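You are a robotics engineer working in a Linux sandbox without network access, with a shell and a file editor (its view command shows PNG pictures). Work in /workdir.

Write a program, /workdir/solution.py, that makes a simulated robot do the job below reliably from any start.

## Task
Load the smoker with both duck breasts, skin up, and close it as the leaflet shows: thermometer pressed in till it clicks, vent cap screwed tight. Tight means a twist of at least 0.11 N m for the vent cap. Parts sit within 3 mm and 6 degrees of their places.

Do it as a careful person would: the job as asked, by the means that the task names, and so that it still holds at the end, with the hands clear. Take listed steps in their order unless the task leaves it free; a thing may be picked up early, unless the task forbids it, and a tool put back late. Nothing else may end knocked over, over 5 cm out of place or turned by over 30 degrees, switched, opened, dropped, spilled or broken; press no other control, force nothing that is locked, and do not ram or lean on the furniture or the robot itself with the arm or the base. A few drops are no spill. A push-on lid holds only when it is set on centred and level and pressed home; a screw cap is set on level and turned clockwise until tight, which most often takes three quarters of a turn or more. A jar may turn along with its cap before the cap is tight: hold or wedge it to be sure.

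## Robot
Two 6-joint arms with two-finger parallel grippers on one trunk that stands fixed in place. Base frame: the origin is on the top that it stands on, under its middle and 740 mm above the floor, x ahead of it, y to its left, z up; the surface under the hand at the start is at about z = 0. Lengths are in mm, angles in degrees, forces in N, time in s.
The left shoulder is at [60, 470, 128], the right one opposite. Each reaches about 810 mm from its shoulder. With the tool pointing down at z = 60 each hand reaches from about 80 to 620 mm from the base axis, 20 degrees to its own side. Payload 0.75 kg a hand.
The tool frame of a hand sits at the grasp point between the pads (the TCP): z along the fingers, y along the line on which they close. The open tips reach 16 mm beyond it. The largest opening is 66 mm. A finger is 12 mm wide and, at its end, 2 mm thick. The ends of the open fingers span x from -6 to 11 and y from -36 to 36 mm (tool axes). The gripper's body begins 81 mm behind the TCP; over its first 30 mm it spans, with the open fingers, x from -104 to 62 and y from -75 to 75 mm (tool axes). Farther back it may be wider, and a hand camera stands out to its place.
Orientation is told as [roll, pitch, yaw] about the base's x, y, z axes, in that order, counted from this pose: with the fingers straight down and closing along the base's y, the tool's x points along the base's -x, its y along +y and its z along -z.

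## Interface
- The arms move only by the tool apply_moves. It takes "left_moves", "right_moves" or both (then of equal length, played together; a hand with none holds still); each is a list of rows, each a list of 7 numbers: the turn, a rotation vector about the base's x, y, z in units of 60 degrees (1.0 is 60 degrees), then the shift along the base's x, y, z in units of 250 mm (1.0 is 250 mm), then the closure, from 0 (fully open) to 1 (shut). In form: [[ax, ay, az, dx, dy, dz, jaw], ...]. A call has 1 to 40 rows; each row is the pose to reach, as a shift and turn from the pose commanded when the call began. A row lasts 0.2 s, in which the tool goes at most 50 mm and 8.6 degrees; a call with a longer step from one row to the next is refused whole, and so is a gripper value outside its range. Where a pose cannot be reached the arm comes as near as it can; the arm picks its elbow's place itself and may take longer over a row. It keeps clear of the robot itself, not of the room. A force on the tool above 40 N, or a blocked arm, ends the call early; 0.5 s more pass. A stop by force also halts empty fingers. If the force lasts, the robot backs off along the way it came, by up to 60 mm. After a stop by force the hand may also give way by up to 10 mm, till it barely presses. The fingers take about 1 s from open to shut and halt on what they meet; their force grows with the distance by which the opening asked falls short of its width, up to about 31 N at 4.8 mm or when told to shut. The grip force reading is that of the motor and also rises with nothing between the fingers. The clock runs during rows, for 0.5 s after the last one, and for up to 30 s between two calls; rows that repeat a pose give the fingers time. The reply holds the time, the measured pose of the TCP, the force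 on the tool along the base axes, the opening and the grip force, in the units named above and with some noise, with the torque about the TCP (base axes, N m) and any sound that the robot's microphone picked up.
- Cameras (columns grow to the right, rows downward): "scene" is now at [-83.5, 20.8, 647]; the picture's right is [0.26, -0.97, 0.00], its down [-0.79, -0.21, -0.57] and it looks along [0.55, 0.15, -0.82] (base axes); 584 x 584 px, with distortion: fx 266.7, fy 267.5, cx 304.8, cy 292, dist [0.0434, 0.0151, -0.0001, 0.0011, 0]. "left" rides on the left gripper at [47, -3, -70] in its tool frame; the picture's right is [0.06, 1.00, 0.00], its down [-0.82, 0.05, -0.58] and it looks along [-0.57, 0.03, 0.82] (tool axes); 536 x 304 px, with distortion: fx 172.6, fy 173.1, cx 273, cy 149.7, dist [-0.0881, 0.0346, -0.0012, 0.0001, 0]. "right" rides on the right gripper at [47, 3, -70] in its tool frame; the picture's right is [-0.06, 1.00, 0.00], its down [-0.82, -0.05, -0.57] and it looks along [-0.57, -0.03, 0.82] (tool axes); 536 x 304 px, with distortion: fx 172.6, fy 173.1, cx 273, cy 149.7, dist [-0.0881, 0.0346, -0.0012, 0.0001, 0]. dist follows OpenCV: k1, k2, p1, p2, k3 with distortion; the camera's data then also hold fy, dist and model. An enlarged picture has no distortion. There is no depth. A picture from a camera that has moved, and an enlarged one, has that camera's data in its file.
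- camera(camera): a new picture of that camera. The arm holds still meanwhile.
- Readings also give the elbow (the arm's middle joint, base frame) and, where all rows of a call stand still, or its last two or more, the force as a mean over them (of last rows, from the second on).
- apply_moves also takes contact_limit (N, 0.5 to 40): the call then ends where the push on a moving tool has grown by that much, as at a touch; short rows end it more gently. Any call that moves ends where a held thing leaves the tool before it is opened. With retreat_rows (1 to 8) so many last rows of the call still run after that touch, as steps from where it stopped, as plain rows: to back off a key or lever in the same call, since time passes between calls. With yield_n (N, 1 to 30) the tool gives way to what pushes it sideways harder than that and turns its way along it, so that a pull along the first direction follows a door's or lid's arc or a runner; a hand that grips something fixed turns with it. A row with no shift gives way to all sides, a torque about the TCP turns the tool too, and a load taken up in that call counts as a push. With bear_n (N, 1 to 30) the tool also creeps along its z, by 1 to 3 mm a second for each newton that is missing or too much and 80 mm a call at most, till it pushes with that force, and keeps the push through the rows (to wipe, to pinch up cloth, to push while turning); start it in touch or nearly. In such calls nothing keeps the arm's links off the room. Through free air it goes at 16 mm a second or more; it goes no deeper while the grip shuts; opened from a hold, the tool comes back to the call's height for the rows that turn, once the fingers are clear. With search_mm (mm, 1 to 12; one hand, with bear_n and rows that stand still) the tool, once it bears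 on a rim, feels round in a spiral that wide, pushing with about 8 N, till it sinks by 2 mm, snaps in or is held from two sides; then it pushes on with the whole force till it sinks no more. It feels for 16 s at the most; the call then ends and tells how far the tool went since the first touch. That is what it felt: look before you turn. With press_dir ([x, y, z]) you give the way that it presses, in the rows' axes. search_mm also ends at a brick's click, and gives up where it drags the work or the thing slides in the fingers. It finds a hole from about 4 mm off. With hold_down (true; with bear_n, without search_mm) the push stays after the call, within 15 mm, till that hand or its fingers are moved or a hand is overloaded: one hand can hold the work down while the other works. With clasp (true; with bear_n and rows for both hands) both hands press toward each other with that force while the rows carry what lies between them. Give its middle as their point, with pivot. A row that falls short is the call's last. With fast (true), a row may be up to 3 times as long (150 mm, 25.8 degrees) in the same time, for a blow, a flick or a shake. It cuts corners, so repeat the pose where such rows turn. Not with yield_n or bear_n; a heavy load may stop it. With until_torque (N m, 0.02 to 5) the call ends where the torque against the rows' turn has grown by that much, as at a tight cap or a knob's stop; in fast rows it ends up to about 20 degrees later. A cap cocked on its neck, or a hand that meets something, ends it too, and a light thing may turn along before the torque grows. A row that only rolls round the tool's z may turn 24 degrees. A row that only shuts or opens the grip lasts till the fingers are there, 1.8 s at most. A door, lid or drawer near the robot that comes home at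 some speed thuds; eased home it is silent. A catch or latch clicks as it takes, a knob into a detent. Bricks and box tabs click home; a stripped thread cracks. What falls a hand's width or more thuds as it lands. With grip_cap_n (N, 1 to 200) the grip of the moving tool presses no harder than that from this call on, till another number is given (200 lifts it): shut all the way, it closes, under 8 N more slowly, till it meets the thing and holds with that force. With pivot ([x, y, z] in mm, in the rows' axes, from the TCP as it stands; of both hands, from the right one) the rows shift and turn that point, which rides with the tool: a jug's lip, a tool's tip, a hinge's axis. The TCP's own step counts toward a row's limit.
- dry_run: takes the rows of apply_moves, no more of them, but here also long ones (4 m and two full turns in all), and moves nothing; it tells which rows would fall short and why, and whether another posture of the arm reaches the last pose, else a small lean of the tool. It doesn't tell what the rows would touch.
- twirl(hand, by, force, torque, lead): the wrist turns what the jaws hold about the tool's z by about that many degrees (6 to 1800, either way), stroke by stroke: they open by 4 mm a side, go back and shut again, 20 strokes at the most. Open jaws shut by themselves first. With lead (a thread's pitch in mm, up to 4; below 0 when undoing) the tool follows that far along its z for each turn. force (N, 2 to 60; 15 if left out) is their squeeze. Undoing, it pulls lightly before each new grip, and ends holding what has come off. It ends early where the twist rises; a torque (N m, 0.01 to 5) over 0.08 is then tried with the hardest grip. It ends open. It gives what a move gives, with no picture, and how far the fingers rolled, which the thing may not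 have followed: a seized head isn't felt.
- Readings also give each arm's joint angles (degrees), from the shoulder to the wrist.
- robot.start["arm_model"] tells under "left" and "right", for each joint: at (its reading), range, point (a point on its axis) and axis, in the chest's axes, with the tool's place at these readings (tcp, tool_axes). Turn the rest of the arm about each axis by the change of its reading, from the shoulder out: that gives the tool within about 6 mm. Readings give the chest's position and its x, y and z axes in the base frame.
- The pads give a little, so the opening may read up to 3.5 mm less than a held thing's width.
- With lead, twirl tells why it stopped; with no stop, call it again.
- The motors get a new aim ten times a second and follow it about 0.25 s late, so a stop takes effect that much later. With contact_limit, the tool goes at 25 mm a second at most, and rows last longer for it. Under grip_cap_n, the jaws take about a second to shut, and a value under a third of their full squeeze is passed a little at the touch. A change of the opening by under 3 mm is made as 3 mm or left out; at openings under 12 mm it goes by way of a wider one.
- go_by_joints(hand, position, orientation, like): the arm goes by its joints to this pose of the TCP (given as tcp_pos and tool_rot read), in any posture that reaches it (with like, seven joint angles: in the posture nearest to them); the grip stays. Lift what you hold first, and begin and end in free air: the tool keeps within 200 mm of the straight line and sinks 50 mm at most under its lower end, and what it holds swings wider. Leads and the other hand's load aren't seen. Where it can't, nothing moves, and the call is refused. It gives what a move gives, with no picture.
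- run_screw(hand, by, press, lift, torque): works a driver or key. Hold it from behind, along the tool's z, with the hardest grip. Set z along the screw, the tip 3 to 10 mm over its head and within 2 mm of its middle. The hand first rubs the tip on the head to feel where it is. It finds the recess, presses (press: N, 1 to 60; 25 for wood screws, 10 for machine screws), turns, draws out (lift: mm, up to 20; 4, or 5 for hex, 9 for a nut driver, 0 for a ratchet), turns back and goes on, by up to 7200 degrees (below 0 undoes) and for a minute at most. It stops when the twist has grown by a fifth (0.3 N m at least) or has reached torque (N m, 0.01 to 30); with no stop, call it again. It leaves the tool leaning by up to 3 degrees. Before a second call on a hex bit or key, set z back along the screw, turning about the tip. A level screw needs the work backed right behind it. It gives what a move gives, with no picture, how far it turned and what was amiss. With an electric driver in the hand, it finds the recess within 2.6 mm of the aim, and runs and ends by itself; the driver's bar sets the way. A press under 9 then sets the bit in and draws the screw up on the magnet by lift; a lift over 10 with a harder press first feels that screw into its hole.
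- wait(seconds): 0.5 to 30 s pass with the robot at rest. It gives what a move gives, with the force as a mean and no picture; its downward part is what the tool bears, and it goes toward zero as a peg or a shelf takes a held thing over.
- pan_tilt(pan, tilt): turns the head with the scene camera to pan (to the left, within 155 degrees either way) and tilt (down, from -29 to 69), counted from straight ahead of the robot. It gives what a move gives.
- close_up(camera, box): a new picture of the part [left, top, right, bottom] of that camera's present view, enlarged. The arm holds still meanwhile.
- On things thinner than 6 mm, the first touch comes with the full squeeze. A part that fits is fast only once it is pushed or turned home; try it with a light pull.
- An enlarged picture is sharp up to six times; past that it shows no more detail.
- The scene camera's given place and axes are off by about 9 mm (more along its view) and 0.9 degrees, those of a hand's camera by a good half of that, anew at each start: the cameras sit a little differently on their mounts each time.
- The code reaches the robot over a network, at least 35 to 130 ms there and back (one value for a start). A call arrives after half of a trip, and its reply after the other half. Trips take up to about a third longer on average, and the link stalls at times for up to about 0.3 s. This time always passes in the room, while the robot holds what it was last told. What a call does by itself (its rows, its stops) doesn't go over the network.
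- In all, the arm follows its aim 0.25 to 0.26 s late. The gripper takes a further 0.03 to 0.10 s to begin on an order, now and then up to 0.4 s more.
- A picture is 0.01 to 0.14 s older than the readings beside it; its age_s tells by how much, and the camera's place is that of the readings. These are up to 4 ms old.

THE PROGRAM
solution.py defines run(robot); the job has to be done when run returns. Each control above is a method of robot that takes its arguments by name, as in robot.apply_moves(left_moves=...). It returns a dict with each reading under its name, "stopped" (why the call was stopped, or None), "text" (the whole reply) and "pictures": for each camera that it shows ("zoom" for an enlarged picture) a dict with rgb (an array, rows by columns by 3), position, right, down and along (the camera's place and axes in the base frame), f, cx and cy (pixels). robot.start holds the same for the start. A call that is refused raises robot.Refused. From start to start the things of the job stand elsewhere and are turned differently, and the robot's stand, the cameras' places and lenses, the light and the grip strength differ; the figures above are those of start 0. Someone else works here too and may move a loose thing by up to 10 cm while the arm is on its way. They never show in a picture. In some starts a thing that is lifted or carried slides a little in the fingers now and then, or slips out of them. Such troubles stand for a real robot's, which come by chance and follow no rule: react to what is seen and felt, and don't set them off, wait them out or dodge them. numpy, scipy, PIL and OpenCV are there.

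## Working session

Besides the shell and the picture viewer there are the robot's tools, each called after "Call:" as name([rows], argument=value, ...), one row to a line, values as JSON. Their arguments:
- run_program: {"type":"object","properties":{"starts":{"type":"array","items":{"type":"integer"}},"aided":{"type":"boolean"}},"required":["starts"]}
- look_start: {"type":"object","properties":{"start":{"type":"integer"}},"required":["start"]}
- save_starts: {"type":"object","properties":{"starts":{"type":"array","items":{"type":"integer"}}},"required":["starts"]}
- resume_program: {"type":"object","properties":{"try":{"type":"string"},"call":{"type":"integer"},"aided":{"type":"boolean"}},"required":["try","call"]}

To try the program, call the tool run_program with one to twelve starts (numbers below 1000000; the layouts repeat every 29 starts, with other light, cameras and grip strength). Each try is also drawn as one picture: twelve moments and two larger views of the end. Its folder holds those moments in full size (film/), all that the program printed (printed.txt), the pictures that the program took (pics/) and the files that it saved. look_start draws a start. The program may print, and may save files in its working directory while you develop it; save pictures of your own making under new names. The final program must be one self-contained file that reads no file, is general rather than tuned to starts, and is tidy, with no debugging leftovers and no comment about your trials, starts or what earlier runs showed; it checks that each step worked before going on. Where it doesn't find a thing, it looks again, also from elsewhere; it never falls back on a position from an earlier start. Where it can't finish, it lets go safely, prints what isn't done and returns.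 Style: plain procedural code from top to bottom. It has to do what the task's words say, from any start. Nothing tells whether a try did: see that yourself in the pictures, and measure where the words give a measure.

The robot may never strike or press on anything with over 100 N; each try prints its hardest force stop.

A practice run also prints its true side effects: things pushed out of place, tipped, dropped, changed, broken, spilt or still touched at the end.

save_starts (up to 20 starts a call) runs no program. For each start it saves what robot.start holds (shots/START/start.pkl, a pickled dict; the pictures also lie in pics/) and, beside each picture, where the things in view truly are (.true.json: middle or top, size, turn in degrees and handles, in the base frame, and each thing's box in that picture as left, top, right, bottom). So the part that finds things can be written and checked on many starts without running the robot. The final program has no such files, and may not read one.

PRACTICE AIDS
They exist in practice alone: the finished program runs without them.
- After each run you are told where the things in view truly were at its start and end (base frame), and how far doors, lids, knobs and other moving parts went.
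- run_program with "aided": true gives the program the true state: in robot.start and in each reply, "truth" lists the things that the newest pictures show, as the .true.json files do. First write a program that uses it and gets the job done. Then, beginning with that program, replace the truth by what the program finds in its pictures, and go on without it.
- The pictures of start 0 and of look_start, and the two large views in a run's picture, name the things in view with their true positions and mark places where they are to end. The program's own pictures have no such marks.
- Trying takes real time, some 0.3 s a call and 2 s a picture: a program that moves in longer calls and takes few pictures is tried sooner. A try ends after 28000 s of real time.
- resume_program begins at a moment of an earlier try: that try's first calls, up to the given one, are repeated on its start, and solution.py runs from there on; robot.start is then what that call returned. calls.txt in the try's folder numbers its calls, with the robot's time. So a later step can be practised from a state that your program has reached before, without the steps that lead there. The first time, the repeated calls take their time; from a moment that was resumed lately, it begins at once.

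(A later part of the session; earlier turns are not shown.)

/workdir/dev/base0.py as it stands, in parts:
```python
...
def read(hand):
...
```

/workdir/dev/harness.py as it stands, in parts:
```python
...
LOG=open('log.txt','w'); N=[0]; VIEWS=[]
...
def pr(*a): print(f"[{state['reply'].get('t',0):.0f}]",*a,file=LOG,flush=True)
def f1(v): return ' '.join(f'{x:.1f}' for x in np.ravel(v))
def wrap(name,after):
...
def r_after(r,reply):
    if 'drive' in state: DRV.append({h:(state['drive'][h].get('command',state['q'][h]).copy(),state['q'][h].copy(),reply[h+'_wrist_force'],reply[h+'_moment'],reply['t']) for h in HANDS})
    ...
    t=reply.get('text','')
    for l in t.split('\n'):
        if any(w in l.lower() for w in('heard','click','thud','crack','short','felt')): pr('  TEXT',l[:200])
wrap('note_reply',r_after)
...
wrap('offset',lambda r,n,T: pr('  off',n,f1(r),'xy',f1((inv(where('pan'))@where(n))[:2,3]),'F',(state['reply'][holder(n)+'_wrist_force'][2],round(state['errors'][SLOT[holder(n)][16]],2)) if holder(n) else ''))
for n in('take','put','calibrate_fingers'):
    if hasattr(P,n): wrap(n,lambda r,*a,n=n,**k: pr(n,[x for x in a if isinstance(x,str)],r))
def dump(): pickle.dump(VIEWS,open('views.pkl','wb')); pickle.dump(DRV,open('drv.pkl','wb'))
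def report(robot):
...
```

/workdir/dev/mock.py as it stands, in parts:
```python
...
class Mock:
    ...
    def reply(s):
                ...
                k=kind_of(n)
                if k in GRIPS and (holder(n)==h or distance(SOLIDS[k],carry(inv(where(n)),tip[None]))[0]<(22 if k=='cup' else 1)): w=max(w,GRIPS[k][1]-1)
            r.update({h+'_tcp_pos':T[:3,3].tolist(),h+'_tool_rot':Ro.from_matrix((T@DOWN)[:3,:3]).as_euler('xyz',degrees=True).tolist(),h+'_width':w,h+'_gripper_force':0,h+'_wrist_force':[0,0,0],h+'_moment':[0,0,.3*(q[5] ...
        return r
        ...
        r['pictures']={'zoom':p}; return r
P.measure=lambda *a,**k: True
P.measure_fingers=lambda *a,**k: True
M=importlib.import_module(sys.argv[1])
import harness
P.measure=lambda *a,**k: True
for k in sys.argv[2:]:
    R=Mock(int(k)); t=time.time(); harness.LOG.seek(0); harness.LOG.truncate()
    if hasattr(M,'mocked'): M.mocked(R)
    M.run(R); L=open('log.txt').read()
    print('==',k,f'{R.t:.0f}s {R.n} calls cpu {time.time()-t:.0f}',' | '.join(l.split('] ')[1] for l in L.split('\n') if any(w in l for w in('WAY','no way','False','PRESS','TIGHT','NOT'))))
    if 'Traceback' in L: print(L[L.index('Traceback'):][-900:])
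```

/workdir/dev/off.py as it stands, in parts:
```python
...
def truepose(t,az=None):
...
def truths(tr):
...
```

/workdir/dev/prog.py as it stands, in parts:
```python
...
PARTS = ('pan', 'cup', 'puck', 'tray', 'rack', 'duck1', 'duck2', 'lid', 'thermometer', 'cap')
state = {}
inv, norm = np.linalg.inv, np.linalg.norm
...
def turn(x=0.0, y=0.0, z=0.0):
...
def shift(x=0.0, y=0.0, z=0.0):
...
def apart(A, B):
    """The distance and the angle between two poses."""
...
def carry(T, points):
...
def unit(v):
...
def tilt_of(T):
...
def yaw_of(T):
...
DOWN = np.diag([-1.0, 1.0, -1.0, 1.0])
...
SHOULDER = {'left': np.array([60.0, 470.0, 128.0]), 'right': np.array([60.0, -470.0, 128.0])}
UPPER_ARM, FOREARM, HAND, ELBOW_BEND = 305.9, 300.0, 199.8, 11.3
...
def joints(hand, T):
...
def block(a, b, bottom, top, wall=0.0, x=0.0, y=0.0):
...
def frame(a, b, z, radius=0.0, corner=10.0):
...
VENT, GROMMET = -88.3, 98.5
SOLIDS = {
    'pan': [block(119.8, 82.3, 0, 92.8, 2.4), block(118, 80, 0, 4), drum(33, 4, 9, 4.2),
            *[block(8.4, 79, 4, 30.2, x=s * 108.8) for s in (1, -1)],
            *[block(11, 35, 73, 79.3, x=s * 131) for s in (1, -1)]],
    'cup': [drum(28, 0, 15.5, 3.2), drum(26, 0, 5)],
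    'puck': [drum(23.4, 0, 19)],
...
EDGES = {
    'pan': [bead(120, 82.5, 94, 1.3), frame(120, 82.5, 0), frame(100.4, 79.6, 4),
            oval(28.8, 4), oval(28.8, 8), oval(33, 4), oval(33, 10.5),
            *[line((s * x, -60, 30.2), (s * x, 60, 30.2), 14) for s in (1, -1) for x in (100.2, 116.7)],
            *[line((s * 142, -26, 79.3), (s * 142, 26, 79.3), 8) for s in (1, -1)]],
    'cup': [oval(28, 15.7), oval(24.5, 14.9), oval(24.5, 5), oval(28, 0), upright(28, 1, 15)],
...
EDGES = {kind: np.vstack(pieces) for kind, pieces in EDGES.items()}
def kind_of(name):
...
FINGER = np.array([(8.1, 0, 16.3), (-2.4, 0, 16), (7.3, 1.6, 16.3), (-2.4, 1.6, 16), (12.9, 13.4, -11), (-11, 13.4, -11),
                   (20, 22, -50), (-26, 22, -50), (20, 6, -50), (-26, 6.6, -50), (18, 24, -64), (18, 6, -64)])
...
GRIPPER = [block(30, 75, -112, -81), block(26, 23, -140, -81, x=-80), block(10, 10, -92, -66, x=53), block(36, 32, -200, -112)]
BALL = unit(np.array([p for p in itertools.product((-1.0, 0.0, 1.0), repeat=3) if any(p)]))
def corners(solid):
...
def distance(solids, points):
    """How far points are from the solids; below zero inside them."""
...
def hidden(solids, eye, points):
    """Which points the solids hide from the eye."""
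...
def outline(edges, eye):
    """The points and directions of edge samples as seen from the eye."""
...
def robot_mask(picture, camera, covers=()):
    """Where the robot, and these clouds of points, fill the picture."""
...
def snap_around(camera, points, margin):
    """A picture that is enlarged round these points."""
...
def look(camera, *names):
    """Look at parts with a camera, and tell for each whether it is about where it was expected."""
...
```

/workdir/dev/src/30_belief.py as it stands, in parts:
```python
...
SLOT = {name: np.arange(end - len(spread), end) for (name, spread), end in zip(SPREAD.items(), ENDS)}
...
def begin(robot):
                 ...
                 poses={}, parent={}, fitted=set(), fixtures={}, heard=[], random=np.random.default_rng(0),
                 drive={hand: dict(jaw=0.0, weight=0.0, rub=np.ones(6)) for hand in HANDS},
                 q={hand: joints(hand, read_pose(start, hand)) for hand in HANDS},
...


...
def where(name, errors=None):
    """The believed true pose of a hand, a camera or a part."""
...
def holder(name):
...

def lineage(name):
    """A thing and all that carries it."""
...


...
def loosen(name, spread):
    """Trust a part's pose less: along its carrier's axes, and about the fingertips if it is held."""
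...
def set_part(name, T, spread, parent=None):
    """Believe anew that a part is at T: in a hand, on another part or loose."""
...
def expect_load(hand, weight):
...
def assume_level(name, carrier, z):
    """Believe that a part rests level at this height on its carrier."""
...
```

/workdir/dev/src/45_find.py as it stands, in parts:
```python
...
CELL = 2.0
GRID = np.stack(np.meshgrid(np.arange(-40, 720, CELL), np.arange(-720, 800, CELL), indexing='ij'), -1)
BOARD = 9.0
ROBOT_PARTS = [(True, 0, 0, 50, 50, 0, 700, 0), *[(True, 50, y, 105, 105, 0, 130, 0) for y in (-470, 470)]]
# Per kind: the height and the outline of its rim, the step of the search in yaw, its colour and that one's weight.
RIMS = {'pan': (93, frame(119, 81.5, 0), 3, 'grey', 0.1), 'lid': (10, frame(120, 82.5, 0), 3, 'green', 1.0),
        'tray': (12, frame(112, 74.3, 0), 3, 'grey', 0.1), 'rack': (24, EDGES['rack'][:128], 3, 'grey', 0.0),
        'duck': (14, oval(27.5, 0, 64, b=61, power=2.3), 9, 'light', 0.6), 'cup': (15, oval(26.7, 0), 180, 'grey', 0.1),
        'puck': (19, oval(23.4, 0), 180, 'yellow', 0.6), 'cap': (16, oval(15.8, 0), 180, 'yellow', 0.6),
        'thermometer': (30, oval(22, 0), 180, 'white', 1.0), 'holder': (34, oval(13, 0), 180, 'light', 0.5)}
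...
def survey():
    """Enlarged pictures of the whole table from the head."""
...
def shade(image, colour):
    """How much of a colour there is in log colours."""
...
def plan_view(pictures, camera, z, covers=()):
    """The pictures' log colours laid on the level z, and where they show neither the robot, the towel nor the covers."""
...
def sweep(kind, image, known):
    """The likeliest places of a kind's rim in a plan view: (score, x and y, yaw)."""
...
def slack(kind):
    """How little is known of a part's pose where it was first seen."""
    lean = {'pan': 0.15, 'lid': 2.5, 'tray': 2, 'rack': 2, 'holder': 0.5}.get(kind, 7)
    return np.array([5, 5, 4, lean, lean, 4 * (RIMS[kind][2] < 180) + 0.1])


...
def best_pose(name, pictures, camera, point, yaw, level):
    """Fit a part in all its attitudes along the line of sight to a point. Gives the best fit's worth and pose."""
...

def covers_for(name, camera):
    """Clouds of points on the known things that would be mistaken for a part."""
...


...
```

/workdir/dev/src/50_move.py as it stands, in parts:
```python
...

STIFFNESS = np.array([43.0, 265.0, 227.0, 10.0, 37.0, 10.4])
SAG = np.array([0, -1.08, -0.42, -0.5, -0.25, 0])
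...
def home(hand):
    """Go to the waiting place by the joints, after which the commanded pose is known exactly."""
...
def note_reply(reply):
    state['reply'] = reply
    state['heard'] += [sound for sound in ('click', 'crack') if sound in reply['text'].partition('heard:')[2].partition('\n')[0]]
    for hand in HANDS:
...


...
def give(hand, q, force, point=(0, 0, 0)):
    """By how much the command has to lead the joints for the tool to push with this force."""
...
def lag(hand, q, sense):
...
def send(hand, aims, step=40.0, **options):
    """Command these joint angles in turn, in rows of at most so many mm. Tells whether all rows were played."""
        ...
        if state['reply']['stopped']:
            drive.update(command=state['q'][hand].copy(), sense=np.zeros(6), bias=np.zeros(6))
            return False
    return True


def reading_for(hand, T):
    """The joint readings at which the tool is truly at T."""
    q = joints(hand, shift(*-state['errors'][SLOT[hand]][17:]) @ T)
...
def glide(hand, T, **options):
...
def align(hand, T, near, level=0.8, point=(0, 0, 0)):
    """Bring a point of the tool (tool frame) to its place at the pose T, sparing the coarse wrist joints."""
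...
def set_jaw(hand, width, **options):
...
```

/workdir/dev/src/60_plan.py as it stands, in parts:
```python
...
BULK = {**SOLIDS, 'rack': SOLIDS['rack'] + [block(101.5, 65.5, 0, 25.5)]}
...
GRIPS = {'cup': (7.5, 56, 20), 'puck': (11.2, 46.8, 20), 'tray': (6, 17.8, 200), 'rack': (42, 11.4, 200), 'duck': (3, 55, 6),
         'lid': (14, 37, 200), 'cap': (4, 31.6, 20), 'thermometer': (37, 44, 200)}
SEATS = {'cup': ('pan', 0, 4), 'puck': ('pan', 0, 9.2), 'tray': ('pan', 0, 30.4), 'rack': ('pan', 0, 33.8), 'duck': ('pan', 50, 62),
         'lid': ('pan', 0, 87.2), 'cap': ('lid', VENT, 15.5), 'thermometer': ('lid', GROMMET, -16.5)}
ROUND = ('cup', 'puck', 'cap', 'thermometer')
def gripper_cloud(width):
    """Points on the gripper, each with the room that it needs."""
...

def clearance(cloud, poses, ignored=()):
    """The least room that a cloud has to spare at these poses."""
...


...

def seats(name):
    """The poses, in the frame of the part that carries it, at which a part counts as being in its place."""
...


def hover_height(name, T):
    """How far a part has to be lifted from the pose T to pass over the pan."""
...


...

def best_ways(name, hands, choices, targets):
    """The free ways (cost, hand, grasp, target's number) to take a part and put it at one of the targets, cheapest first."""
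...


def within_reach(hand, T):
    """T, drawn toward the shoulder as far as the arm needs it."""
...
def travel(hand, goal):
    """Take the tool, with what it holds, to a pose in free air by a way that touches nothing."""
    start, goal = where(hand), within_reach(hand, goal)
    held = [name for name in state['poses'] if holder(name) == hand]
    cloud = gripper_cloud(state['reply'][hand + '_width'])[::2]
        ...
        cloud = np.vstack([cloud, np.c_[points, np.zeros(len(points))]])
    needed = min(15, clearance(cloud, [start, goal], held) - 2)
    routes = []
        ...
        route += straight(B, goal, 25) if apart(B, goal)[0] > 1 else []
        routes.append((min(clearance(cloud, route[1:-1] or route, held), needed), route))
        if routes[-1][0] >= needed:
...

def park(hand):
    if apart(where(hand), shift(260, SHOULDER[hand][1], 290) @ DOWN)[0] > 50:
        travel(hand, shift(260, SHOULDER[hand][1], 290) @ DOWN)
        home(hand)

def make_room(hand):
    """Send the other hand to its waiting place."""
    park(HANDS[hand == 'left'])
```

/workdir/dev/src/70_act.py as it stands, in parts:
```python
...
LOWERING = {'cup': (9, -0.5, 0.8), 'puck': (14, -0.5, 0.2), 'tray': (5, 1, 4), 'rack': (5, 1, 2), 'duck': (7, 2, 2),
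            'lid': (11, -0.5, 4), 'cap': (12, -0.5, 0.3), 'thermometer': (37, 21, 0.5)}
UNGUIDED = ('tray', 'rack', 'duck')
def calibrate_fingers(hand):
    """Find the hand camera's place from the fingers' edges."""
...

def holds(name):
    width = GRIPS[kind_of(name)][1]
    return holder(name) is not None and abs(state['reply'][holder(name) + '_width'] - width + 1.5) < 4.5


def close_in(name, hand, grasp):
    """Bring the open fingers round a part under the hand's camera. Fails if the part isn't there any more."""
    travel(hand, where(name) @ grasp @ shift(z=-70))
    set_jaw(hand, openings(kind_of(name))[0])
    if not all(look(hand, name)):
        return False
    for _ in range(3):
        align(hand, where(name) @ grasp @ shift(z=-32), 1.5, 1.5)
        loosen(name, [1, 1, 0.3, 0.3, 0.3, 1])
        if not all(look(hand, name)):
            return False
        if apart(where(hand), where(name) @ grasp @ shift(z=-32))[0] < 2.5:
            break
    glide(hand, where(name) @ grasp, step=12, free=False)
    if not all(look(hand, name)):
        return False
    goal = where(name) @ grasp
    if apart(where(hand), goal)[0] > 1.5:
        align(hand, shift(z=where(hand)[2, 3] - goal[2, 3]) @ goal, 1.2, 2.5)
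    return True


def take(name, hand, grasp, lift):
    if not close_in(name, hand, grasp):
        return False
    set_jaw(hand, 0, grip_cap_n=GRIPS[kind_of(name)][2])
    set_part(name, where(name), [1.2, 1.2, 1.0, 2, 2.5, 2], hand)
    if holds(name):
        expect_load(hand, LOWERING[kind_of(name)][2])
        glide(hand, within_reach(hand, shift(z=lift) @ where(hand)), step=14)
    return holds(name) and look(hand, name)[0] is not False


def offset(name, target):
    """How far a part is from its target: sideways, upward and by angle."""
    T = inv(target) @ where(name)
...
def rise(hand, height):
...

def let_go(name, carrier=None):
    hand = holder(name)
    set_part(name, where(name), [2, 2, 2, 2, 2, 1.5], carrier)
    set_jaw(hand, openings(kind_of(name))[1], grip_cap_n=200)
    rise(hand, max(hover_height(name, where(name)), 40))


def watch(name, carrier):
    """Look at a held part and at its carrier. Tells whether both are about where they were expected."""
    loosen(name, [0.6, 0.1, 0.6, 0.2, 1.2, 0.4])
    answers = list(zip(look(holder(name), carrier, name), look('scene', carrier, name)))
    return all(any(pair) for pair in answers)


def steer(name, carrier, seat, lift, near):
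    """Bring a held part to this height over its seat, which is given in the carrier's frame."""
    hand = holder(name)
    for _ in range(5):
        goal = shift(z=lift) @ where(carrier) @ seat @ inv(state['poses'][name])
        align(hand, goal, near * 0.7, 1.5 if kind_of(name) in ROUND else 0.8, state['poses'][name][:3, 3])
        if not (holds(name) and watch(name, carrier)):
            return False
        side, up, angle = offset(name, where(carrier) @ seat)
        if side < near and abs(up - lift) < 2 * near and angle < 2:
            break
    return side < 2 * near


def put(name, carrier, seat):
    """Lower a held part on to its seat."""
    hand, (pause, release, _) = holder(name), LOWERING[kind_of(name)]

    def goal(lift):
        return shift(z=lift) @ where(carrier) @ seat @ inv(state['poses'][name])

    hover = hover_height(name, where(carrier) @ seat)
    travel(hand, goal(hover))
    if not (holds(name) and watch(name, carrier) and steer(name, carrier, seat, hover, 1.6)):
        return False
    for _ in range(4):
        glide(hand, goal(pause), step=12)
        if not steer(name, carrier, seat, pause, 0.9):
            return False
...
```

```bash
cd /workdir/dev; cp -r src src_v1; python - <<'E'
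import re
def sub(f,a,b):
    s=open(f).read(); assert s.count(a)==1,(f,a,s.count(a)); open(f,'w').write(s.replace(a,b))
f='src/50_move.py'
sub(f,"STIFFNESS = np.array([43.0, 265.0, 227.0, 10.0, 37.0, 10.4])","STIFFNESS = np.array([60.0, 165.0, 420.0, 40.0, 115.0, 10.0])")
sub(f,"('click', 'crack')","('click', 'snap', 'crack')")
sub(f,"""            drive.update(command=state['q'][hand].copy(), sense=np.zeros(6), bias=np.zeros(6))
            return False
""","""            drive.update(command=state['q'][hand].copy(), sense=np.zeros(6), bias=np.zeros(6))
            drive['emptied'] |= 'left the tool' in state['reply']['stopped']
            return False
        if 'out of reach' in state['reply']['text']:
            drive['command'] = state['q'][hand] + lag(hand, state['q'][hand], drive['sense'])
            return False
""")
f='src/30_belief.py'
sub(f,"dict(jaw=0.0, weight=0.0, rub=np.ones(6))","dict(jaw=0.0, weight=0.0, emptied=False, rub=np.ones(6))")
sub(f,"""def lineage(name):""","""def load_of(hand):
    return [name for name in state['poses'] if holder(name) == hand]


def lineage(name):""")
f='src/45_find.py'
s=open(f).read(); i=s.index('def covers_for')
s=s[:i]+'''def covers_for(names, camera):
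    """Clouds of points on these known things, which are not to be mistaken for others."""
    eye = where(camera + ' camera')
    clouds = [carry(where(name), outline(EDGES[kind_of(name)], (inv(where(name)) @ eye)[:3, 3])[0]) for name in names if name in state['poses']]
    fixtures = [state['fixtures'][name] for name in names if name in state['fixtures']]
    return clouds + [carry(T, np.vstack([corners(solid) for solid in solids])) for solids, T in fixtures]


def detect(name, pictures, camera, covered, level=BOARD / 2, middle=(0, 0), radius=2000):
    """The worth and the pose of the best match for a part in pictures from one place."""
    z = RIMS[kind_of(name)][0] + level
    for picture in pictures:
        picture['mask'] = robot_mask(picture, camera)
    image, known = plan_view(pictures, camera, z, covers_for([other for other in covered if other != name], camera))
    known &= norm(GRID - middle[:2], axis=2) < radius
    places = sweep(kind_of(name), image, known) if known.sum() > 200 else []
    best = (-np.inf, 0.0, None)
    for score, place, yaw in places:
        if score > 0.6 * places[0][0]:
            worth, T = best_pose(name, pictures, camera, np.r_[place, z], yaw, level)
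            best = max(best, (worth + 0.3 * score, worth, T), key=lambda result: result[0])
    return best[1:]


def map_table(pictures):
    """Note where the table is seen and where it is bare, and the leaflet, which leans back from its foot."""
    image, known = plan_view(pictures, 'scene', 0)
    warmth = cv2.blur(image[..., 0] - image[..., 1], (3, 3))
    state['seen'], state['bare'] = known, known & (warmth > 0.5 * np.median(warmth[known & (GRID[..., 0] < 200)]))
    image, known = plan_view(pictures, 'scene', 0, covers_for(['pan'], 'scene'))
    white, far = shade(image, 'white') * (shade(image, 'grey') > 0), known & (GRID[..., 0] > 580)
    _, labels = cv2.connectedComponents((known & (white > np.percentile(white[far], 90) - 0.25)).astype(np.uint8))
    cells = GRID[labels == np.bincount(labels[far & (labels > 0)]).argmax()]
    foot = np.percentile(cells[:, 0], 1)
    ends = np.percentile(cells[cells[:, 0] < foot + 40, 1], [0, 100])
    steps = [block(45, max(np.ptp(ends) / 2, 210) + 5, z, z + 92, x=40 + z / 3) for z in (0, 92, 184)]
    state['fixtures']['leaflet'] = steps, shift(foot, ends.mean())


'''
s=s.replace("""*[(True, 50, y, 105, 105, 0, 130, 0) for y in (-470, 470)]]""","""*[(True, 50, y, r, r, 0, top, 0) for y in (-470, 470) for r, top in ((105, 130), (95, 280))]]""")
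s=s.replace("""    lean = {'pan': 0.15, 'lid': 2.5, 'tray': 2, 'rack': 2, 'holder': 0.5}.get(kind, 7)
    return np.array([5, 5, 4, lean,""","""    lean = {'pan': 0.15, 'lid': 2.5, 'tray': 2, 'rack': 2, 'duck': 4, 'holder': 0.5}.get(kind, 7)
    return np.array([5, 5, 4, lean,""")
open(f,'w').write(s)

f='src/60_plan.py'
s=open(f).read()
s=s.replace("'thermometer': (37, 44, 200)}","'thermometer': (37, 44, 200), 'stem': (-24, 4.9, 200)}")
s=s.replace("('lid', GROMMET, -16.5)","('lid', GROMMET, -15.5)")
a=s.index('def clearance'); b=s.index('def seats')
s=s[:a]+'''def clearance(hand, cloud, poses, ignored=(), extra=()):
    """The least room that a cloud of points on a hand has to spare at these poses."""
    points = np.vstack([carry(T, cloud[:, :3]) for T in poses])
    least = np.minimum(points[:, 2], distance(ROBOT_PARTS, points))
    things = [(BULK[kind_of(name)], where(name)) for name in state['poses'] if name not in ignored]
    things += [(GRIPPER, where(other)) for other in HANDS if other != hand and load_of(other)]
    for solids, T in [*things, *state['fixtures'].values(), *extra]:
        least = np.minimum(least, distance(solids, carry(inv(T), points)))
    return (least - np.tile(cloud[:, 3], len(poses))).min()


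def strain(hand, T, reserve=3):
    """A cost for the arm's posture at T; endless where it can't be taken with this much in reserve."""
    span = norm(T[:3, 3] - HAND * T[:3, 2] - SHOULDER[hand])
    if not 170 < span < 600 - 2 * reserve:
        return np.inf
    q = joints(hand, T) - state['errors'][SLOT[hand][:6]]
    spare = np.minimum(q - [-143, -103, 12, -123, 9, -169], [143, 70, 175, 123, 125, 169] - q)
    return np.inf if spare.min() < reserve else (np.maximum(18 - spare, 0) ** 2).sum() / 100 + (max(span - 560, 0) / 18) ** 2 + abs(q[5]) / 200


def grasp_pose(kind, azimuth, lean, roll=0.0):
    """The tool's pose in the part's frame. A stem is taken from its tip."""
    T = turn(z=azimuth) @ turn(x=roll) @ turn(y=lean) @ DOWN @ shift(0 if kind == 'cap' else -2, 0, -10)
    height = 51.3 if kind == 'rack' else GRIPS[kind][0] - carry(T, FINGER[:2])[:, 2].min()
    return turn(x=180 * (kind == 'stem')) @ shift(z=height) @ T


def grasps(kind):
    """The ways to take a part, each with a cost."""
    azimuths = (-90, 90) if kind in ('duck', 'rack') else range(0, 360, 15)
    rolls = (0, -10, 10, -20, 20, -30, 30) if kind == 'rack' else (0,)
    return [(grasp_pose(kind, azimuth, lean, roll), (np.hypot(lean, roll) / 18) ** 2)
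            for azimuth in azimuths for lean in range(-48, 49, 8) for roll in rolls]


def grip_of(name, grasp):
    """The width of a part in a grasp, the squeeze, and how far the jaws open to take it and to leave it."""
    _, width, squeeze = GRIPS['stem' if grasp[2, 2] > 0 else kind_of(name)]
    return width, squeeze, min(width + 24, 66), width + (6 if kind_of(name) == 'duck' else 10)


'''+s[b:]
a=s.index('def hover_height'); b=s.index('def within_reach')
s=s[:a]+'''def off_pan(point):
    """How far a point is from the pan, as seen from above."""
    return distance([block(120, 82.5, -1e4, 1e4)], carry(inv(where('pan')), point[None]))[0]


def hover_height(name, T):
    """How far a part has to be lifted from the pose T to pass over the pan."""
    top, least = {'cap': (112, 30), 'thermometer': (112, 50)}.get(name, (94, 30))
    return max(top + 8 - T[2, 3], 20) if off_pan(T[:3, 3]) < 18 and T[2, 3] < top + 50 else least


def best_ways(name, source, hands, choices, targets):
    """The free ways (cost, hand, grasp, target's number) to put a part at one of the targets, cheapest first.

    The part is taken at the pose source; without one it is in the hand already.
    """
    ways, known, held = [], {}, source is None
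    lift, hovers = 0 if held else hover_height(name, source), [hover_height(name, target) for target, _ in targets]
    for hand, (grasp, effort) in itertools.product(hands, choices):
        if not held:
            T = source @ grasp
            effort += max(strain(hand, pose) for pose in (T, shift(z=lift) @ T, T @ shift(z=-45))) + (tilt_of(T @ DOWN) / 30) ** 2
        for number, (target, extra) in enumerate(targets if effort < np.inf else ()):
            key = hand, (np.round(target @ grasp, 1) + 0.0).tobytes()
            if key not in known:
                known[key] = max(strain(hand, shift(z=z) @ target @ grasp, 0 if held else 3) for z in (0, hovers[number]))
            if known[key] + extra < np.inf:
                ways.append((effort + known[key] + extra, hand, grasp, number))
    wide, narrow = (gripper_cloud(width) for width in grip_of(name, choices[0][0])[2:])
    for cost, hand, grasp, number in sorted(ways, key=lambda way: way[0]):
        checks = [(narrow, [shift(z=z) @ targets[number][0] @ grasp for z in (0, 15, 30, 50)], [])]
        if not held:
            T = source @ grasp
            checks.append((wide, [T @ shift(z=-z) for z in (0, 20, 45)] + [shift(z=30) @ T], [(BULK[kind_of(name)], source)]))
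        for cloud, poses, extra in checks:
            key = (np.round(poses[0], 1) + 0.0).tobytes(), len(extra)
            if key not in known:
                known[key] = clearance(hand, cloud, poses, [name], extra)
            if known[key] < (-2 if held else -0.5):
                break
        else:
            return cost, hand, grasp, number
    return np.inf, None, None, None


def seat_targets(name):
    """The part's seats in the base frame. The lid's cost what its cap and its thermometer will."""
    targets = []
    for seat in seats(name):
        T, cost = where(SEATS[kind_of(name)][0]) @ seat, 0
        if name == 'lid':
            cost = min(strain(hand, T @ shift(VENT, 0, 30) @ turn(z=azimuth) @ DOWN) for hand in HANDS for azimuth in range(0, 360, 90))
            cost += carry(T, np.array([VENT, 0, 0]))[0] / 200
        targets.append((T, cost))
    return targets


def resting_places(name):
    """Free places on the table, those between the hands first: for each, the poses in which a part can lie there."""
    kind = kind_of(name)
    lying = shift(z=21.8) @ turn(y=61) @ shift(z=-44.4) if kind == 'thermometer' else np.eye(4)
    yaws = (0,) if kind in ('cup', 'puck', 'cap') else range(0, 360 if kind in ('lid', 'thermometer') else 180, 30)
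    body = carry(lying, EDGES[kind][::5, :3])
    body[:, :2] += unit(body[:, :2]) * (abs(EDGES[kind][:, 6]).max() + 10)
    for x, y in sorted(itertools.product(range(110, 500, 30), range(-420, 421, 30)), key=lambda place: 0.6 * place[0] + abs(place[1])):
        poses = []
        for T in (shift(x, y) @ turn(z=yaw) for yaw in yaws):
            points = carry(T, body)
            cells = tuple(np.clip((points[:, :2] - GRID[0, 0]) / CELL, 0, np.array(GRID.shape[:2]) - 1).astype(int).T)
            bare = state['bare'][cells].mean() > 0.95
            if bare or (kind in ('lid', 'tray', 'rack') and state['seen'][cells].all()):
                if clearance(holder(name), np.c_[points[:, :2], np.full((len(points), 2), [14.1, 0])], [np.eye(4)], [name]) > 14:
                    poses.append(shift(z=0 if bare else BOARD) @ T @ lying)
        if poses:
            yield poses


def meeting_places():
    """Poses in the air at which a hand offers the thermometer's dial to the other."""
    for x, z in ((260, 260), (300, 310), (220, 220)):
        yield [shift(x, 0, z) @ turn(z=azimuth) @ turn(y=tilt) for azimuth in (-90, 90) for tilt in (80, 95)]


def plan(name):
    """The next leg of a part's way: (hand, grasp, goal, pose). The goal is its 'seat', the 'table' or the other 'hand'."""
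    kind, giver, targets = kind_of(name), holder(name), seat_targets(name)
    inverted = kind == 'thermometer' and (state['poses'][name][2, 2] > 0 if giver else tilt_of(where(name)) > 120)
    source, hands = (None, [giver]) if giver else (where(name), HANDS)
    choices = [(inv(state['poses'][name]), 0)] if giver else grasps('stem' if inverted else kind)
    cost, hand, grasp, number = (np.inf,) * 4 if inverted else best_ways(name, source, hands, choices, targets)
    best = cost, (hand, grasp, 'seat', seats(name)[number]) if cost < np.inf else None
    for count, poses in enumerate(meeting_places() if inverted else resting_places(name)):
        if best[0] < (np.inf if giver else 12 + 4 * count) or count > 40:
            break
        stops = []
        for T in poses:
            takers = [HANDS[int(T[1, 2] < 0)]] if inverted else HANDS
            onward = best_ways(name, T, takers, grasps(kind), targets)[0]
            stops += [(T @ turn(z=spin), onward + 6) for spin in range(0, 360, 15 if kind in ROUND else 360) if onward < np.inf]
        cost, hand, grasp, number = best_ways(name, source, hands, choices, stops)
        if cost < best[0]:
            best = cost, (hand, grasp, 'hand' if inverted else 'table', stops[number][0])
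    return best[1]


'''+s[b:]
s=s.replace("held = [name for name in state['poses'] if holder(name) == hand]","held = load_of(hand)")
s=s.replace("clearance(cloud, [start, goal], held)","clearance(hand, cloud, [start, goal], held)").replace("clearance(cloud, route[1:-1] or route, held)","clearance(hand, cloud, route[1:-1] or route, held)")
s=s.replace('''def park(hand):
    if apart(''','''def park(hand):
    """Send an empty hand to its waiting place."""
    if not load_of(hand) and apart(''').replace('''    """Send the other hand to its waiting place."""
''','')
s=s.replace('''"""The free ways (cost, hand, grasp, target's number) to put a part at one of the targets, cheapest first.''','''"""The cheapest free way (cost, hand, grasp, target's number) to put a part at one of the targets.''').replace('best_ways','best_way')
open(f,'w').write(s)
E
cat > src/65_search.py <<'E'
# ---------------------------------------------------------------- searching

SEARCH_ORDER = ('lid', 'tray', 'rack', 'duck1', 'duck2', 'cup', 'cap', 'puck', 'thermometer')
LEAST_WORTH = {'cup': 0.42, 'puck': 0.25, 'cap': 0.3, 'thermometer': 0.22}


def middle_of(name):
    return carry(where(name), np.array([0, 0, RIMS[kind_of(name)][0] * 0.6]))


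def level_at(name, point):
    """The height at which a part would rest at a point."""
    carrier, _, z = SEATS[kind_of(name)]
    return BOARD / 2 if off_pan(point) > 0 else z if carrier == 'pan' else 98


def adopt(name, camera, worth, T):
    """Believe a match if it is good enough."""
    if worth < LEAST_WORTH.get(name, 0.4):
        return False
    set_part(name, T, slack(kind_of(name)) + [8, 8, 0, 0, 0, 0])
    look(camera, name)
    return True


def find_pan(pictures):
    """Find the pan, with all that is in it, unless it still is where it was."""
    if 'pan' in state['poses'] and look('scene', 'pan')[0]:
        return True
    top = 'lid' if 'lid' in state['fitted'] else 'pan'
    worth, T = detect(top, pictures, 'scene', ['leaflet'], SEATS['lid'][2] * (top == 'lid'))
    if worth < 0.3:
        return False
    former = yaw_of(where('pan')) if 'pan' in state['poses'] else 0
    set_part('pan', shift(*T[:2, 3]) @ turn(z=former + (yaw_of(T) - former + 90) % 180 - 90), [10, 10, 0.3, 0.15, 0.15, 3])
    return bool(look('scene', 'pan')[0])


def take_stock():
    """Look over the whole table for the pan and the loose parts."""
    for hand in HANDS:
        park(hand)
    pictures = survey()
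    if not find_pan(pictures):
        return False
    if 'leaflet' not in state['fixtures']:
        map_table(pictures)
    loose = [name for name in SEARCH_ORDER if name not in state['fitted'] and not holder(name)]
    last = {name: where(name) for name in loose if name in state['poses']}
    for name in last:
        del state['poses'][name], state['parent'][name]
    for name in loose:
        matches = [detect(name, pictures, 'scene', [*state['poses'], 'leaflet'])]
        if name in last and off_pan(last[name][:3, 3]) < 80:
            middle = where('pan')[:3, 3]
            matches.append(detect(name, pictures, 'scene', ['duck1', 'duck2'], level_at(name, middle), middle, 200))
        if not adopt(name, 'scene', *max(matches, key=lambda match: match[0])) and name in last:
            set_part(name, last[name], slack(kind_of(name)))
    if 'holder' not in state['fixtures'] and 'thermometer' in state['poses']:
        worth, T = detect('holder', pictures, 'scene', [*state['poses'], 'leaflet'], BOARD)
        state['fixtures']['holder'] = SOLIDS['holder'], shift(*(T if worth > 0.5 else where('thermometer'))[:2, 3], BOARD)
    return True


def vantage(name, point, height):
    """Take the best placed hand to where its camera sees a point at a slant. Gives that hand."""
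    marks, options = point + BALL * [20, 20, 4], []
    screens = [(SOLIDS[kind_of(other)], inv(where(other))) for other in state['poses'] if other != name]
    for hand, azimuth, lean in itertools.product(HANDS, range(0, 360, 20), (0, -15, 15, -30, 30)):
        T = shift(*point) @ turn(z=azimuth) @ turn(y=lean) @ DOWN @ shift(0.63 * height, 0, -height)
        cost = strain(hand, T) + norm(point - SHOULDER[hand]) / 150 + (lean / 15) ** 2
        if cost < np.inf and not load_of(hand):
            eye = (T @ state['mount'][hand])[:3, 3]
            unseen = sum(hidden(solids, carry(view, eye), carry(view, marks)).mean() for solids, view in screens)
            options.append((cost + 20 * unseen, hand, T))
    for _, hand, T in sorted(options, key=lambda option: option[0]):
        if clearance(hand, gripper_cloud(66), [T]) > 15:
            make_room(hand)
            arrived = travel(hand, T)
            set_jaw(hand, 66)
            return hand if arrived else None
    return None


def inspect(name, point, height=90):
    """Look for a part round a point with a hand's camera, and learn how it lies."""
    hand = vantage(name, point, height)
    if hand is None:
        return False
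    size = norm(RIMS[kind_of(name)][1][:, :2], axis=1).max()
    for radius in (size + 1.2 * height, size + 30):
        picture = snap_around(hand, point[None], radius)
        worth, T = detect(name, [picture], hand, ['duck1', 'duck2'] * (kind_of(name) == 'duck'), level_at(name, point), point, radius + 10)
        if T is None:
            return False
        point = carry(T, np.array([0, 0, RIMS[kind_of(name)][0] * 0.6]))
    return adopt(name, hand, worth, T)


def locate(name):
    """Make sure where a loose part lies, and if it is lost look for it all round the pan."""
    if name in state['poses']:
        if kind_of(name) not in ROUND and look('scene', name)[0] or inspect(name, middle_of(name), 90 if kind_of(name) in ROUND else 170):
            return True
        del state['poses'][name], state['parent'][name]
        return False
    pan = where('pan')[:3, 3]
    for x, y in ((100, 190), (100, -190), (0, 0), (-150, 200), (-150, -200), (0, 420), (0, -420)):
        point = pan + [x, y, 10]
        if inspect(name, point + [0, 0, level_at(name, point)], 170):
            return kind_of(name) not in ROUND or inspect(name, middle_of(name))
    return False


def calibrate_arm(hand):
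    """Learn an arm's errors from views of the pan."""
    middle = where('pan')[:3, 3]
    bearing = np.degrees(np.arctan2(*(middle - SHOULDER[hand])[1::-1]))
    for swing, height in ((0, 200), (60 * np.sign(bearing), 170)):
        if not (travel(hand, shift(*middle[:2], height) @ turn(z=bearing - swing) @ shift(x=-30) @ DOWN) and look(hand, 'pan')[0]):
            return False
    return True


E
python - <<'E'
f='/workdir/dev/src/70_act.py'
s=open(f).read()
s=s.replace("'thermometer': (37, 21, 0.5)","'thermometer': (36, 20, 0.5)")
a=s.index('def holds'); b=s.index('def offset')
s=s[:a]+'''def holds(name):
    hand = holder(name)
    if hand is None or state['drive'][hand]['emptied']:
        return False
    width = grip_of(name, state['poses'][name])[0]
    return max(width - 6, 1.2) < state['reply'][hand + '_width'] < width + 3


def close_in(name, hand, grasp):
    """Bring the open fingers round a part under the hand's camera. Fails if the part isn't there any more."""
    make_room(hand)
    if not travel(hand, where(name) @ grasp @ shift(z=-70)):
        return False
    set_jaw(hand, grip_of(name, grasp)[2])
    if not look(hand, name)[0]:
        return False
    for _ in range(3):
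        align(hand, where(name) @ grasp @ shift(z=-32), 1.5, 1.5)
        loosen(name, [1, 1, 0.3, 0.3, 0.3, 1])
        if not look(hand, name)[0]:
            return False
        if apart(where(hand), where(name) @ grasp @ shift(z=-32))[0] < 2.5:
            break
    else:
        if apart(where(hand), where(name) @ grasp @ shift(z=-32))[0] > 5:
            return False
    if not (glide(hand, where(name) @ grasp, step=12, free=False) and look(hand, name)[0]):
        return False
    goal = where(name) @ grasp
    if apart(where(hand), goal)[0] > 1.5:
        align(hand, shift(z=where(hand)[2, 3] - goal[2, 3]) @ goal, 1.2, 2.5)
    return apart(where(hand), goal)[0] < 6


def back_off(hand, length):
    glide(hand, within_reach(hand, where(hand) @ shift(z=-length)), step=14)


def take(name, hand, grasp):
    """Grip a part and lift it, or take it over from the other hand."""
    giver, lift, near = holder(name), hover_height(name, where(name)), close_in(name, hand, grasp)
    width, squeeze, opening, _ = grip_of(name, grasp)
    if not near or not max(width - 6, 1.2) < set_jaw(hand, 0, grip_cap_n=squeeze) < width + 3:
        set_jaw(hand, opening, grip_cap_n=200)
        back_off(hand, 50)
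        return False
    state['drive'][hand]['emptied'] = False
    set_part(name, where(name), [1.2, 1.2, 1.0, 2, 2.5, 2], hand)
    expect_load(hand, LOWERING[kind_of(name)][2])
    if giver:
        set_jaw(giver, 30)
        back_off(giver, 60)
        park(giver)
    else:
        rise(hand, lift)
    if holds(name):
        look(hand, name)
    return holds(name)


'''+s[b:]
a=s.index('def let_go'); b=s.index('def watch')
s=s[:a]+'''def let_go(name, carrier=None):
    hand, opening = holder(name), grip_of(name, state['poses'][name])[3]
    set_part(name, where(name), [2, 2, 2, 2, 2, 1.5], carrier)
    set_jaw(hand, opening, grip_cap_n=200)
    rise(hand, max(hover_height(name, where(name)), 40))


def set_down(name, T):
    """Lay a held part on the table."""
    hand = holder(name)
    for lift in (35, 10, LOWERING[kind_of(name)][1] if kind_of(name) in UNGUIDED else 0):
        goal = shift(z=lift) @ T @ inv(state['poses'][name])
        if not ((travel(hand, goal) if lift > 20 else glide(hand, goal, step=8, free=lift > 5)) and holds(name)):
            return False
        if lift > 5:
            loosen(name, [0.6, 0.1, 0.6, 0.2, 1.2, 0.4])
            look(hand, name)
            look('scene', name)
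    let_go(name)
    set_part(name, shift(*where(name)[:2, 3], T[2, 3]) @ shift(*-T[:3, 3]) @ T, slack(kind_of(name)))
    return True


def hand_over(name, T):
    """Offer a held part at a pose in the air, and take it there with the other hand."""
    giver = holder(name)
    make_room(giver)
    if not (travel(giver, T @ inv(state['poses'][name])) and holds(name)):
        return False
    look(giver, name)
    look('scene', name)
    cost, hand, grasp, _ = best_way(name, where(name), [HANDS[giver == 'left']], grasps(kind_of(name)), seat_targets(name))
    return cost < np.inf and take(name, hand, grasp)


'''+s[b:]
s=s.replace('''    travel(hand, goal(hover))
    if not (holds(name) and watch(name, carrier) and steer''','''    make_room(hand)
    if not (travel(hand, goal(hover)) and holds(name) and watch(name, carrier) and steer''')
s=s.replace('''        glide(hand, goal(pause), step=12)
        if not steer(''','''        if not (glide(hand, goal(pause), step=12) and steer(''').replace("seat, pause, 0.9):","seat, pause, 0.9)):")
s=s.rstrip('\n')+'''


def seated(name, hand):
    """Look at a part that was put in, and tell whether it sits in its place."""
    kind = kind_of(name)
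    carrier, _, z = SEATS[kind]
    set_jaw(hand, 66)
    if kind == 'thermometer':
        set_part(name, where(name) @ shift(z=-6), [1.5, 1.5, 4, 2, 2, 1], carrier)
    answers = [look(hand, carrier, name)[1]]
    park(hand)
    answers.append(look('scene', carrier, name)[1])
    side, up, angle = min(offset(name, where(carrier) @ seat) for seat in seats(name))
    if kind in UNGUIDED and abs(up) < 4:
        assume_level(name, carrier, z)
        side = min(offset(name, where(carrier) @ seat) for seat in seats(name))[0]
    highest = {'thermometer': 24, 'duck': 4}.get(kind, 2.8)
    return any(answers) and side < 2.4 and -4 < up < highest and angle < (10 if kind == 'thermometer' else 5)


'''
open(f,'w').write(s)
E
cat > src/80_close.py <<'E'
# ---------------------------------------------------------------- pressing and screwing

def press_thermometer():
    """Push the dial straight down with the shut fingertips till it clicks."""
    name, options = 'thermometer', []

    def pose(way, tip):
        return shift(*carry(where(name), np.array([0, 0, 49.7]))) @ way @ shift(*-tip)

    for hand, azimuth, lean in itertools.product(HANDS, range(0, 360, 15), [*range(-46, -5, 4), *range(6, 47, 4)]):
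        way = turn(z=azimuth) @ turn(y=lean) @ DOWN
        tip = min(FINGER[:2], key=lambda corner: carry(way, corner)[2])
        T = pose(way, tip)
        cost = max(strain(hand, shift(z=z) @ T) for z in (-15, 40)) + (lean / 12) ** 2 + (joints(hand, T)[3] / 8) ** 2
        options.append((cost, hand, way, tip))
    cost, hand, way, tip = min(options, key=lambda option: option[0])
    if cost == np.inf:
        return False
    make_room(hand)
    travel(hand, shift(z=40) @ pose(way, tip))
    set_jaw(hand, 66)
    if not look(hand, 'lid', name)[1]:
        return False
    set_jaw(hand, 0, grip_cap_n=200)
    align(hand, shift(z=5) @ pose(way, tip), 1.0, 2.0, tip)
    glide(hand, shift(z=-2) @ pose(way, tip), step=5, free=False)
    state['heard'].clear()
    touch = carry(where(hand), tip)
    outward = unit((touch - SHOULDER[hand]) * [1, 1, 0])
    for force, sway in itertools.product(range(9, 46, 3), (0, 0.12, -0.12)):
        q = state['q'][hand]
        pushed = send(hand, [q + lag(hand, q, np.zeros(6)) + give(hand, q, force * (sway * outward - [0, 0, 1]), tip)], step=8)
        if not pushed or state['heard'] or norm((carry(where(hand), tip) - touch)[:2]) > 8:
            break
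    if state['heard'] and pushed:
        q = state['q'][hand]
        send(hand, [q + lag(hand, q, np.zeros(6)) + give(hand, q, [0, 0, -force], tip)], step=8)
    sunk = touch[2] - carry(where(hand), tip)[2]
    rise(hand, 45)
    set_jaw(hand, 66)
    clicked = bool({'click', 'snap'} & set(state['heard']))
    set_part(name, where('lid') @ seats(name)[0] if clicked else where(name) @ shift(z=-sunk / 2), [1, 1, 4, 2, 2, 1], 'lid')
    seen = look(hand, 'lid', name)[1]
    return clicked and seen is not False and offset(name, where('lid') @ seats(name)[0])[1] < 4


def twist_felt(hand):
    return -np.array(state['reply'][hand + '_moment']) @ where(hand)[:3, 2]


def screw_stroke(hand):
    """Turn the held cap clockwise as far as the wrist goes. Tells whether it came tight; None if it went wrong."""
    drive, firm = state['drive'][hand], 0
    while state['q'][hand][5] < 148:
        turned = send(hand, [drive['command'] + [0, 0, 0, 0, 0, 3 if firm else 8]])
        if not turned or state['reply'][hand + '_width'] < GRIPS['cap'][1] - 5:
            return None
        firm = firm + 1 if twist_felt(hand) > 0.15 else 0
        if firm >= 2 and twist_felt(hand) > 0.3 or firm >= 7:
            return True
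    return False


def tighten_cap():
    """Turn the cap clockwise, stroke by stroke, till it is tight."""
    name = 'cap'
    set_part(name, shift(*where(name)[:3, 3]), [1, 1, 1, 0.5, 0.5, 0], 'lid')
    options = [(strain(hand, where(name) @ way, 0) + abs(joints(hand, where(name) @ way)[5] + 145) / 10, hand, way)
               for hand in HANDS for way in (grasp_pose(name, azimuth, 0) for azimuth in range(0, 360, 5))]
    cost, hand, way = min(options, key=lambda option: option[0])
    if cost == np.inf:
        return False
    tight = False if close_in(name, hand, way) else None
    for _ in range(10):
        if tight is not False:
            break
        set_jaw(hand, 0, grip_cap_n=200)
        tight = screw_stroke(hand)
        set_jaw(hand, 50, grip_cap_n=200)
        if tight is False:
            send(hand, [state['drive'][hand]['command'] + [0, 0, 0, 0, 0, -145 - state['q'][hand][5]]])
            loosen(name, [0.5, 0.5, 1, 0.3, 0.3, 0])
            if not (look(hand, name)[0] and align(hand, where(name) @ way, 1.2, 2.0)):
                tight = None
    rise(hand, 45)
    set_jaw(hand, 66)
    loosen(name, [1, 1, 1.5, 1, 1, 0])
    seen = look(hand, 'lid', name)[1]
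    side, up, angle = offset(name, where('lid') @ seats(name)[0])
    return bool(tight) and seen is not False and side < 3 and up < 0 and angle < 5


E
cat > src/90_run.py <<'E'
# ---------------------------------------------------------------- the job

FINISH = {'thermometer': press_thermometer, 'cap': tighten_cap}


def advance(name):
    """Bring a part one leg nearer to its seat. Tells whether that went as planned."""
    carrier = SEATS[kind_of(name)][0]
    if not holder(name):
        leg = plan(name) if locate(name) else None
        if not (leg and take(name, *leg[:2])):
            return False
    leg = plan(name)
    if leg is None:
        return False
    hand, _, goal, T = leg
    if goal != 'seat':
        return set_down(name, T) if goal == 'table' else hand_over(name, T)
    if not put(name, carrier, T):
        return False
    let_go(name, carrier)
    if seated(name, hand):
        state['fitted'].add(name)
    return True


def recover(name):
    """After a leg that failed: get clear, and see where everything is now."""
    hand = holder(name)
    if hand and not holds(name):
        let_go(name)
    elif hand:
        rise(hand, hover_height(name, where(name)))
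        travel(hand, shift(260, 0.6 * SHOULDER[hand][1], 200) @ shift(*-where(hand)[:3, 3]) @ where(hand))
        if holds(name):
            loosen(name, [3, 0.3, 3, 1, 6, 2])
            look(hand, name)
    take_stock()


def install(name):
    for _ in range(10):
        if not advance(name):
            recover(name)
        if name in state['fitted']:
            return name not in FINISH or any(FINISH[name]() for _ in range(3))
    return False


def prepare():
    """Get to know the cameras, the arms and the table."""
    for hand in HANDS:
        home(hand)
    if not (all(calibrate_fingers(hand) or calibrate_fingers(hand) for hand in HANDS) and (take_stock() or take_stock())):
        return False
    for hand in HANDS:
        make_room(hand)
        if not (calibrate_arm(hand) or take_stock() and calibrate_arm(hand)):
            return False
    return True


def run(robot):
    begin(robot)
    todo = list(PARTS[1:])
    if prepare():
        while todo and install(todo[0]):
            todo.pop(0)
    for hand in HANDS:
        park(hand)
    print('Not done: ' + ', '.join(todo) if todo else 'The smoker is loaded and closed.')
E
./build.sh; cat build.sh; python -c "import prog"
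```

```text
#!/bin/bash
cd /workdir/dev; cat src/*.py > prog.py
```

```bash
cd /workdir/dev; python - <<'E'
def sub(f,a,b):
    s=open(f).read(); assert s.count(a)==1,(f,a,s.count(a)); open(f,'w').write(s.replace(a,b))
sub('src/65_search.py',"""        del state['poses'][name], state['parent'][name]
        return False
    pan =""","""        del state['poses'][name], state['parent'][name]
    pan =""")
sub('src/90_run.py',"""        let_go(name)
    elif""","""        let_go(name)
        T = where(name)
        set_part(name, shift(*T[:2, 3], level_at(name, T[:3, 3])) @ turn(z=yaw_of(T)), slack(kind_of(name)))
    elif""")
s=open('harness.py').read()
a=s.index("for n in('take','put'"); b=s.index('def dump')
s=s[:a]+'''for n in('take','put','calibrate_fingers','calibrate_arm','close_in','set_down','hand_over','seated','inspect','locate','take_stock','find_pan','press_thermometer','tighten_cap','screw_stroke','recover','install'):
    wrap(n,lambda r,*a,n=n,**k: pr(n.upper(),*[x for x in a if isinstance(x,str)],r,f'cpu {time.process_time():.0f}'))
P.FINISH.update(thermometer=P.press_thermometer,cap=P.tighten_cap)
wrap('travel',lambda r,h,T: r or pr('TRAVEL',h,False))
wrap('plan',lambda r,n: pr('PLAN',n,*((r[0],r[2],f'lean {tilt_of(r[1]@DOWN):.0f}',f1(r[3][:3,3]),f'{yaw_of(r[3]):.0f}') if r else ['none'])))
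def d_after(r,n,pics,cam,*a):
    pr('  detect',n,cam,f"#{pics[0].get('no')} {r[0]:.2f}",*([f1(r[1][:3,3]),f'yaw {yaw_of(r[1]):.0f} tilt {tilt_of(r[1]):.0f}'] if r[1] is not None else []))
wrap('detect',d_after)
TRACE=[0]
def s_after(r,h,*a,**k):
    if TRACE[0]:
        R=state['reply']; pr('    R',f1(where(h)[:3,3]),'F',R[h+'_wrist_force'],'Mz %.3f'%P.twist_felt(h),'q5 %.0f'%state['q'][h][5],'w',R[h+'_width'],R[h+'_gripper_force'])
wrap('send',s_after)
def traced(n):
    g=getattr(P,n)
    def w(*a):
        TRACE[0]=1; r=g(*a); TRACE[0]=0; return r
    setattr(P,n,w); return w
traced('screw_stroke'); P.FINISH['thermometer']=traced('press_thermometer')
'''+s[b:]
s=s.replace("('heard','click','thud','crack','short','felt')","('heard','short','felt')")
open('harness.py','w').write(s)
E
cat > exp12.py <<'E'
from harness import *
import harness,traceback
def run(robot):
    wrap('seated',lambda r,*a: report(robot)) if not hasattr(robot,'truth') else 0
    try: P.run(robot); report(robot)
    except Exception: pr(traceback.format_exc())
    pr('END',sorted(state['fitted']),f'cpu {time.process_time():.0f}'); dump()
E
python - <<'E'
s=open('/workdir/dev/mock.py').read()
a=s.index('P.measure=lambda')
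s=s[:a]+'''P.measure=lambda *a,**k: True
P.measure_fingers=lambda *a,**k: True
POSE={}
def det(n,pics,cam,covered,level=4.5,middle=(0,0),radius=2000):
    if n in state['poses']: return .7,where(n)
    return (.7,POSE[n]) if n in POSE else (0,None)
P.detect=det
_sp=P.set_part
def sp(n,T,*a): POSE[n]=T; _sp(n,T,*a)
P.set_part=sp
M=importlib.import_module(sys.argv[1])
import harness
P.measure=lambda *a,**k: True
for k in sys.argv[2:]:
    R=Mock(int(k)); t=time.time(); harness.LOG.seek(0); harness.LOG.truncate(); POSE.clear()
    for n,x in truths(R.truth).items():
        POSE[n]=truepose(x) if not 30<x['tilt']<170 else shift(*x['centre'])@turn(z=x['yaw'])@turn(x=x['tilt'])@shift(z=-25)
    POSE.setdefault('cup',shift(470,380,9)); POSE.setdefault('puck',shift(381,404,9))
    M.run(R); L=open('log.txt').read(); P_=[l.split('] ')[1].split() for l in L.split('\\n') if '] ' in l]
    out=[]
    for w in P_:
        if w and w[0]=='PLAN': last=w
        if w and w[0]=='TAKE': out.append(f"{w[1][:3]}:{last[2][0]}{last[5] if len(last)>5 else ''}")
        if w and w[0] in('SET_DOWN','HAND_OVER'): out.append('>'+','.join(x[:-2] for x in last[6:8]))
        if w and ('False' in w or 'None' in w or 'none' in w) and w[0] not in('SCREW_STROKE',) and not w[0].startswith('see'): out.append('['+' '.join(w[:3])+']')
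    print('==',k,f'{R.t:.0f}s {R.n}c cpu {time.time()-t:.0f}',' '.join(out)[:420],flush=True)
    if 'Traceback' in L: print(L[L.index('Traceback'):][-900:])
'''
s=s.replace("""if k in GRIPS and (holder(n)==h or distance(SOLIDS[k],carry(inv(where(n)),tip[None]))[0]<(22 if k=='cup' else 1)): w=max(w,GRIPS[k][1]-1)""","""if k in GRIPS and (holder(n)==h or distance(SOLIDS[k],carry(inv(where(n)),tip[None]))[0]<(22 if k=='cup' else 2)): w=max(w,grip_of(n,inv(where(n))@where(h))[0]-1)
            if s.jaw[h]==1 and 'thermometer' in state['fitted'] and 'cap' not in state['poses'].keys()&state['fitted'] and not load_of(h) and w<50: w=w""")
s=s.replace(".3*(q[5]>60)",".35*(q[5]>60)")
open('/workdir/dev/mock.py','w').write(s)
E
./build.sh; time python mock.py exp12 13 2
```

```text
The smoker is loaded and closed.
== 13 474s 538c cpu 14 cup:l8 puc:l8 tra:l8 rac:l8 [SEATED rack left] rac:l13 [SEATED rack left] rac:l13 duc:r8 [SEATED duck1 right] duc:l48 duc:r32 [SEATED duck2 right] duc:l48 [SEATED duck2 left] duc:l48 lid:r16 the:r40 cap:r8
The smoker is loaded and closed.
== 2 396s 430c cpu 18 cup:l0 puc:l0 tra:l0 rac:l0 duc:l8 duc:r16 lid:r24 the:r164 the:r164 >260,0 cap:r8 >110,0 cap:l8
real	0m33.269s
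user	0m31.824s
sys	0m0.225s
```

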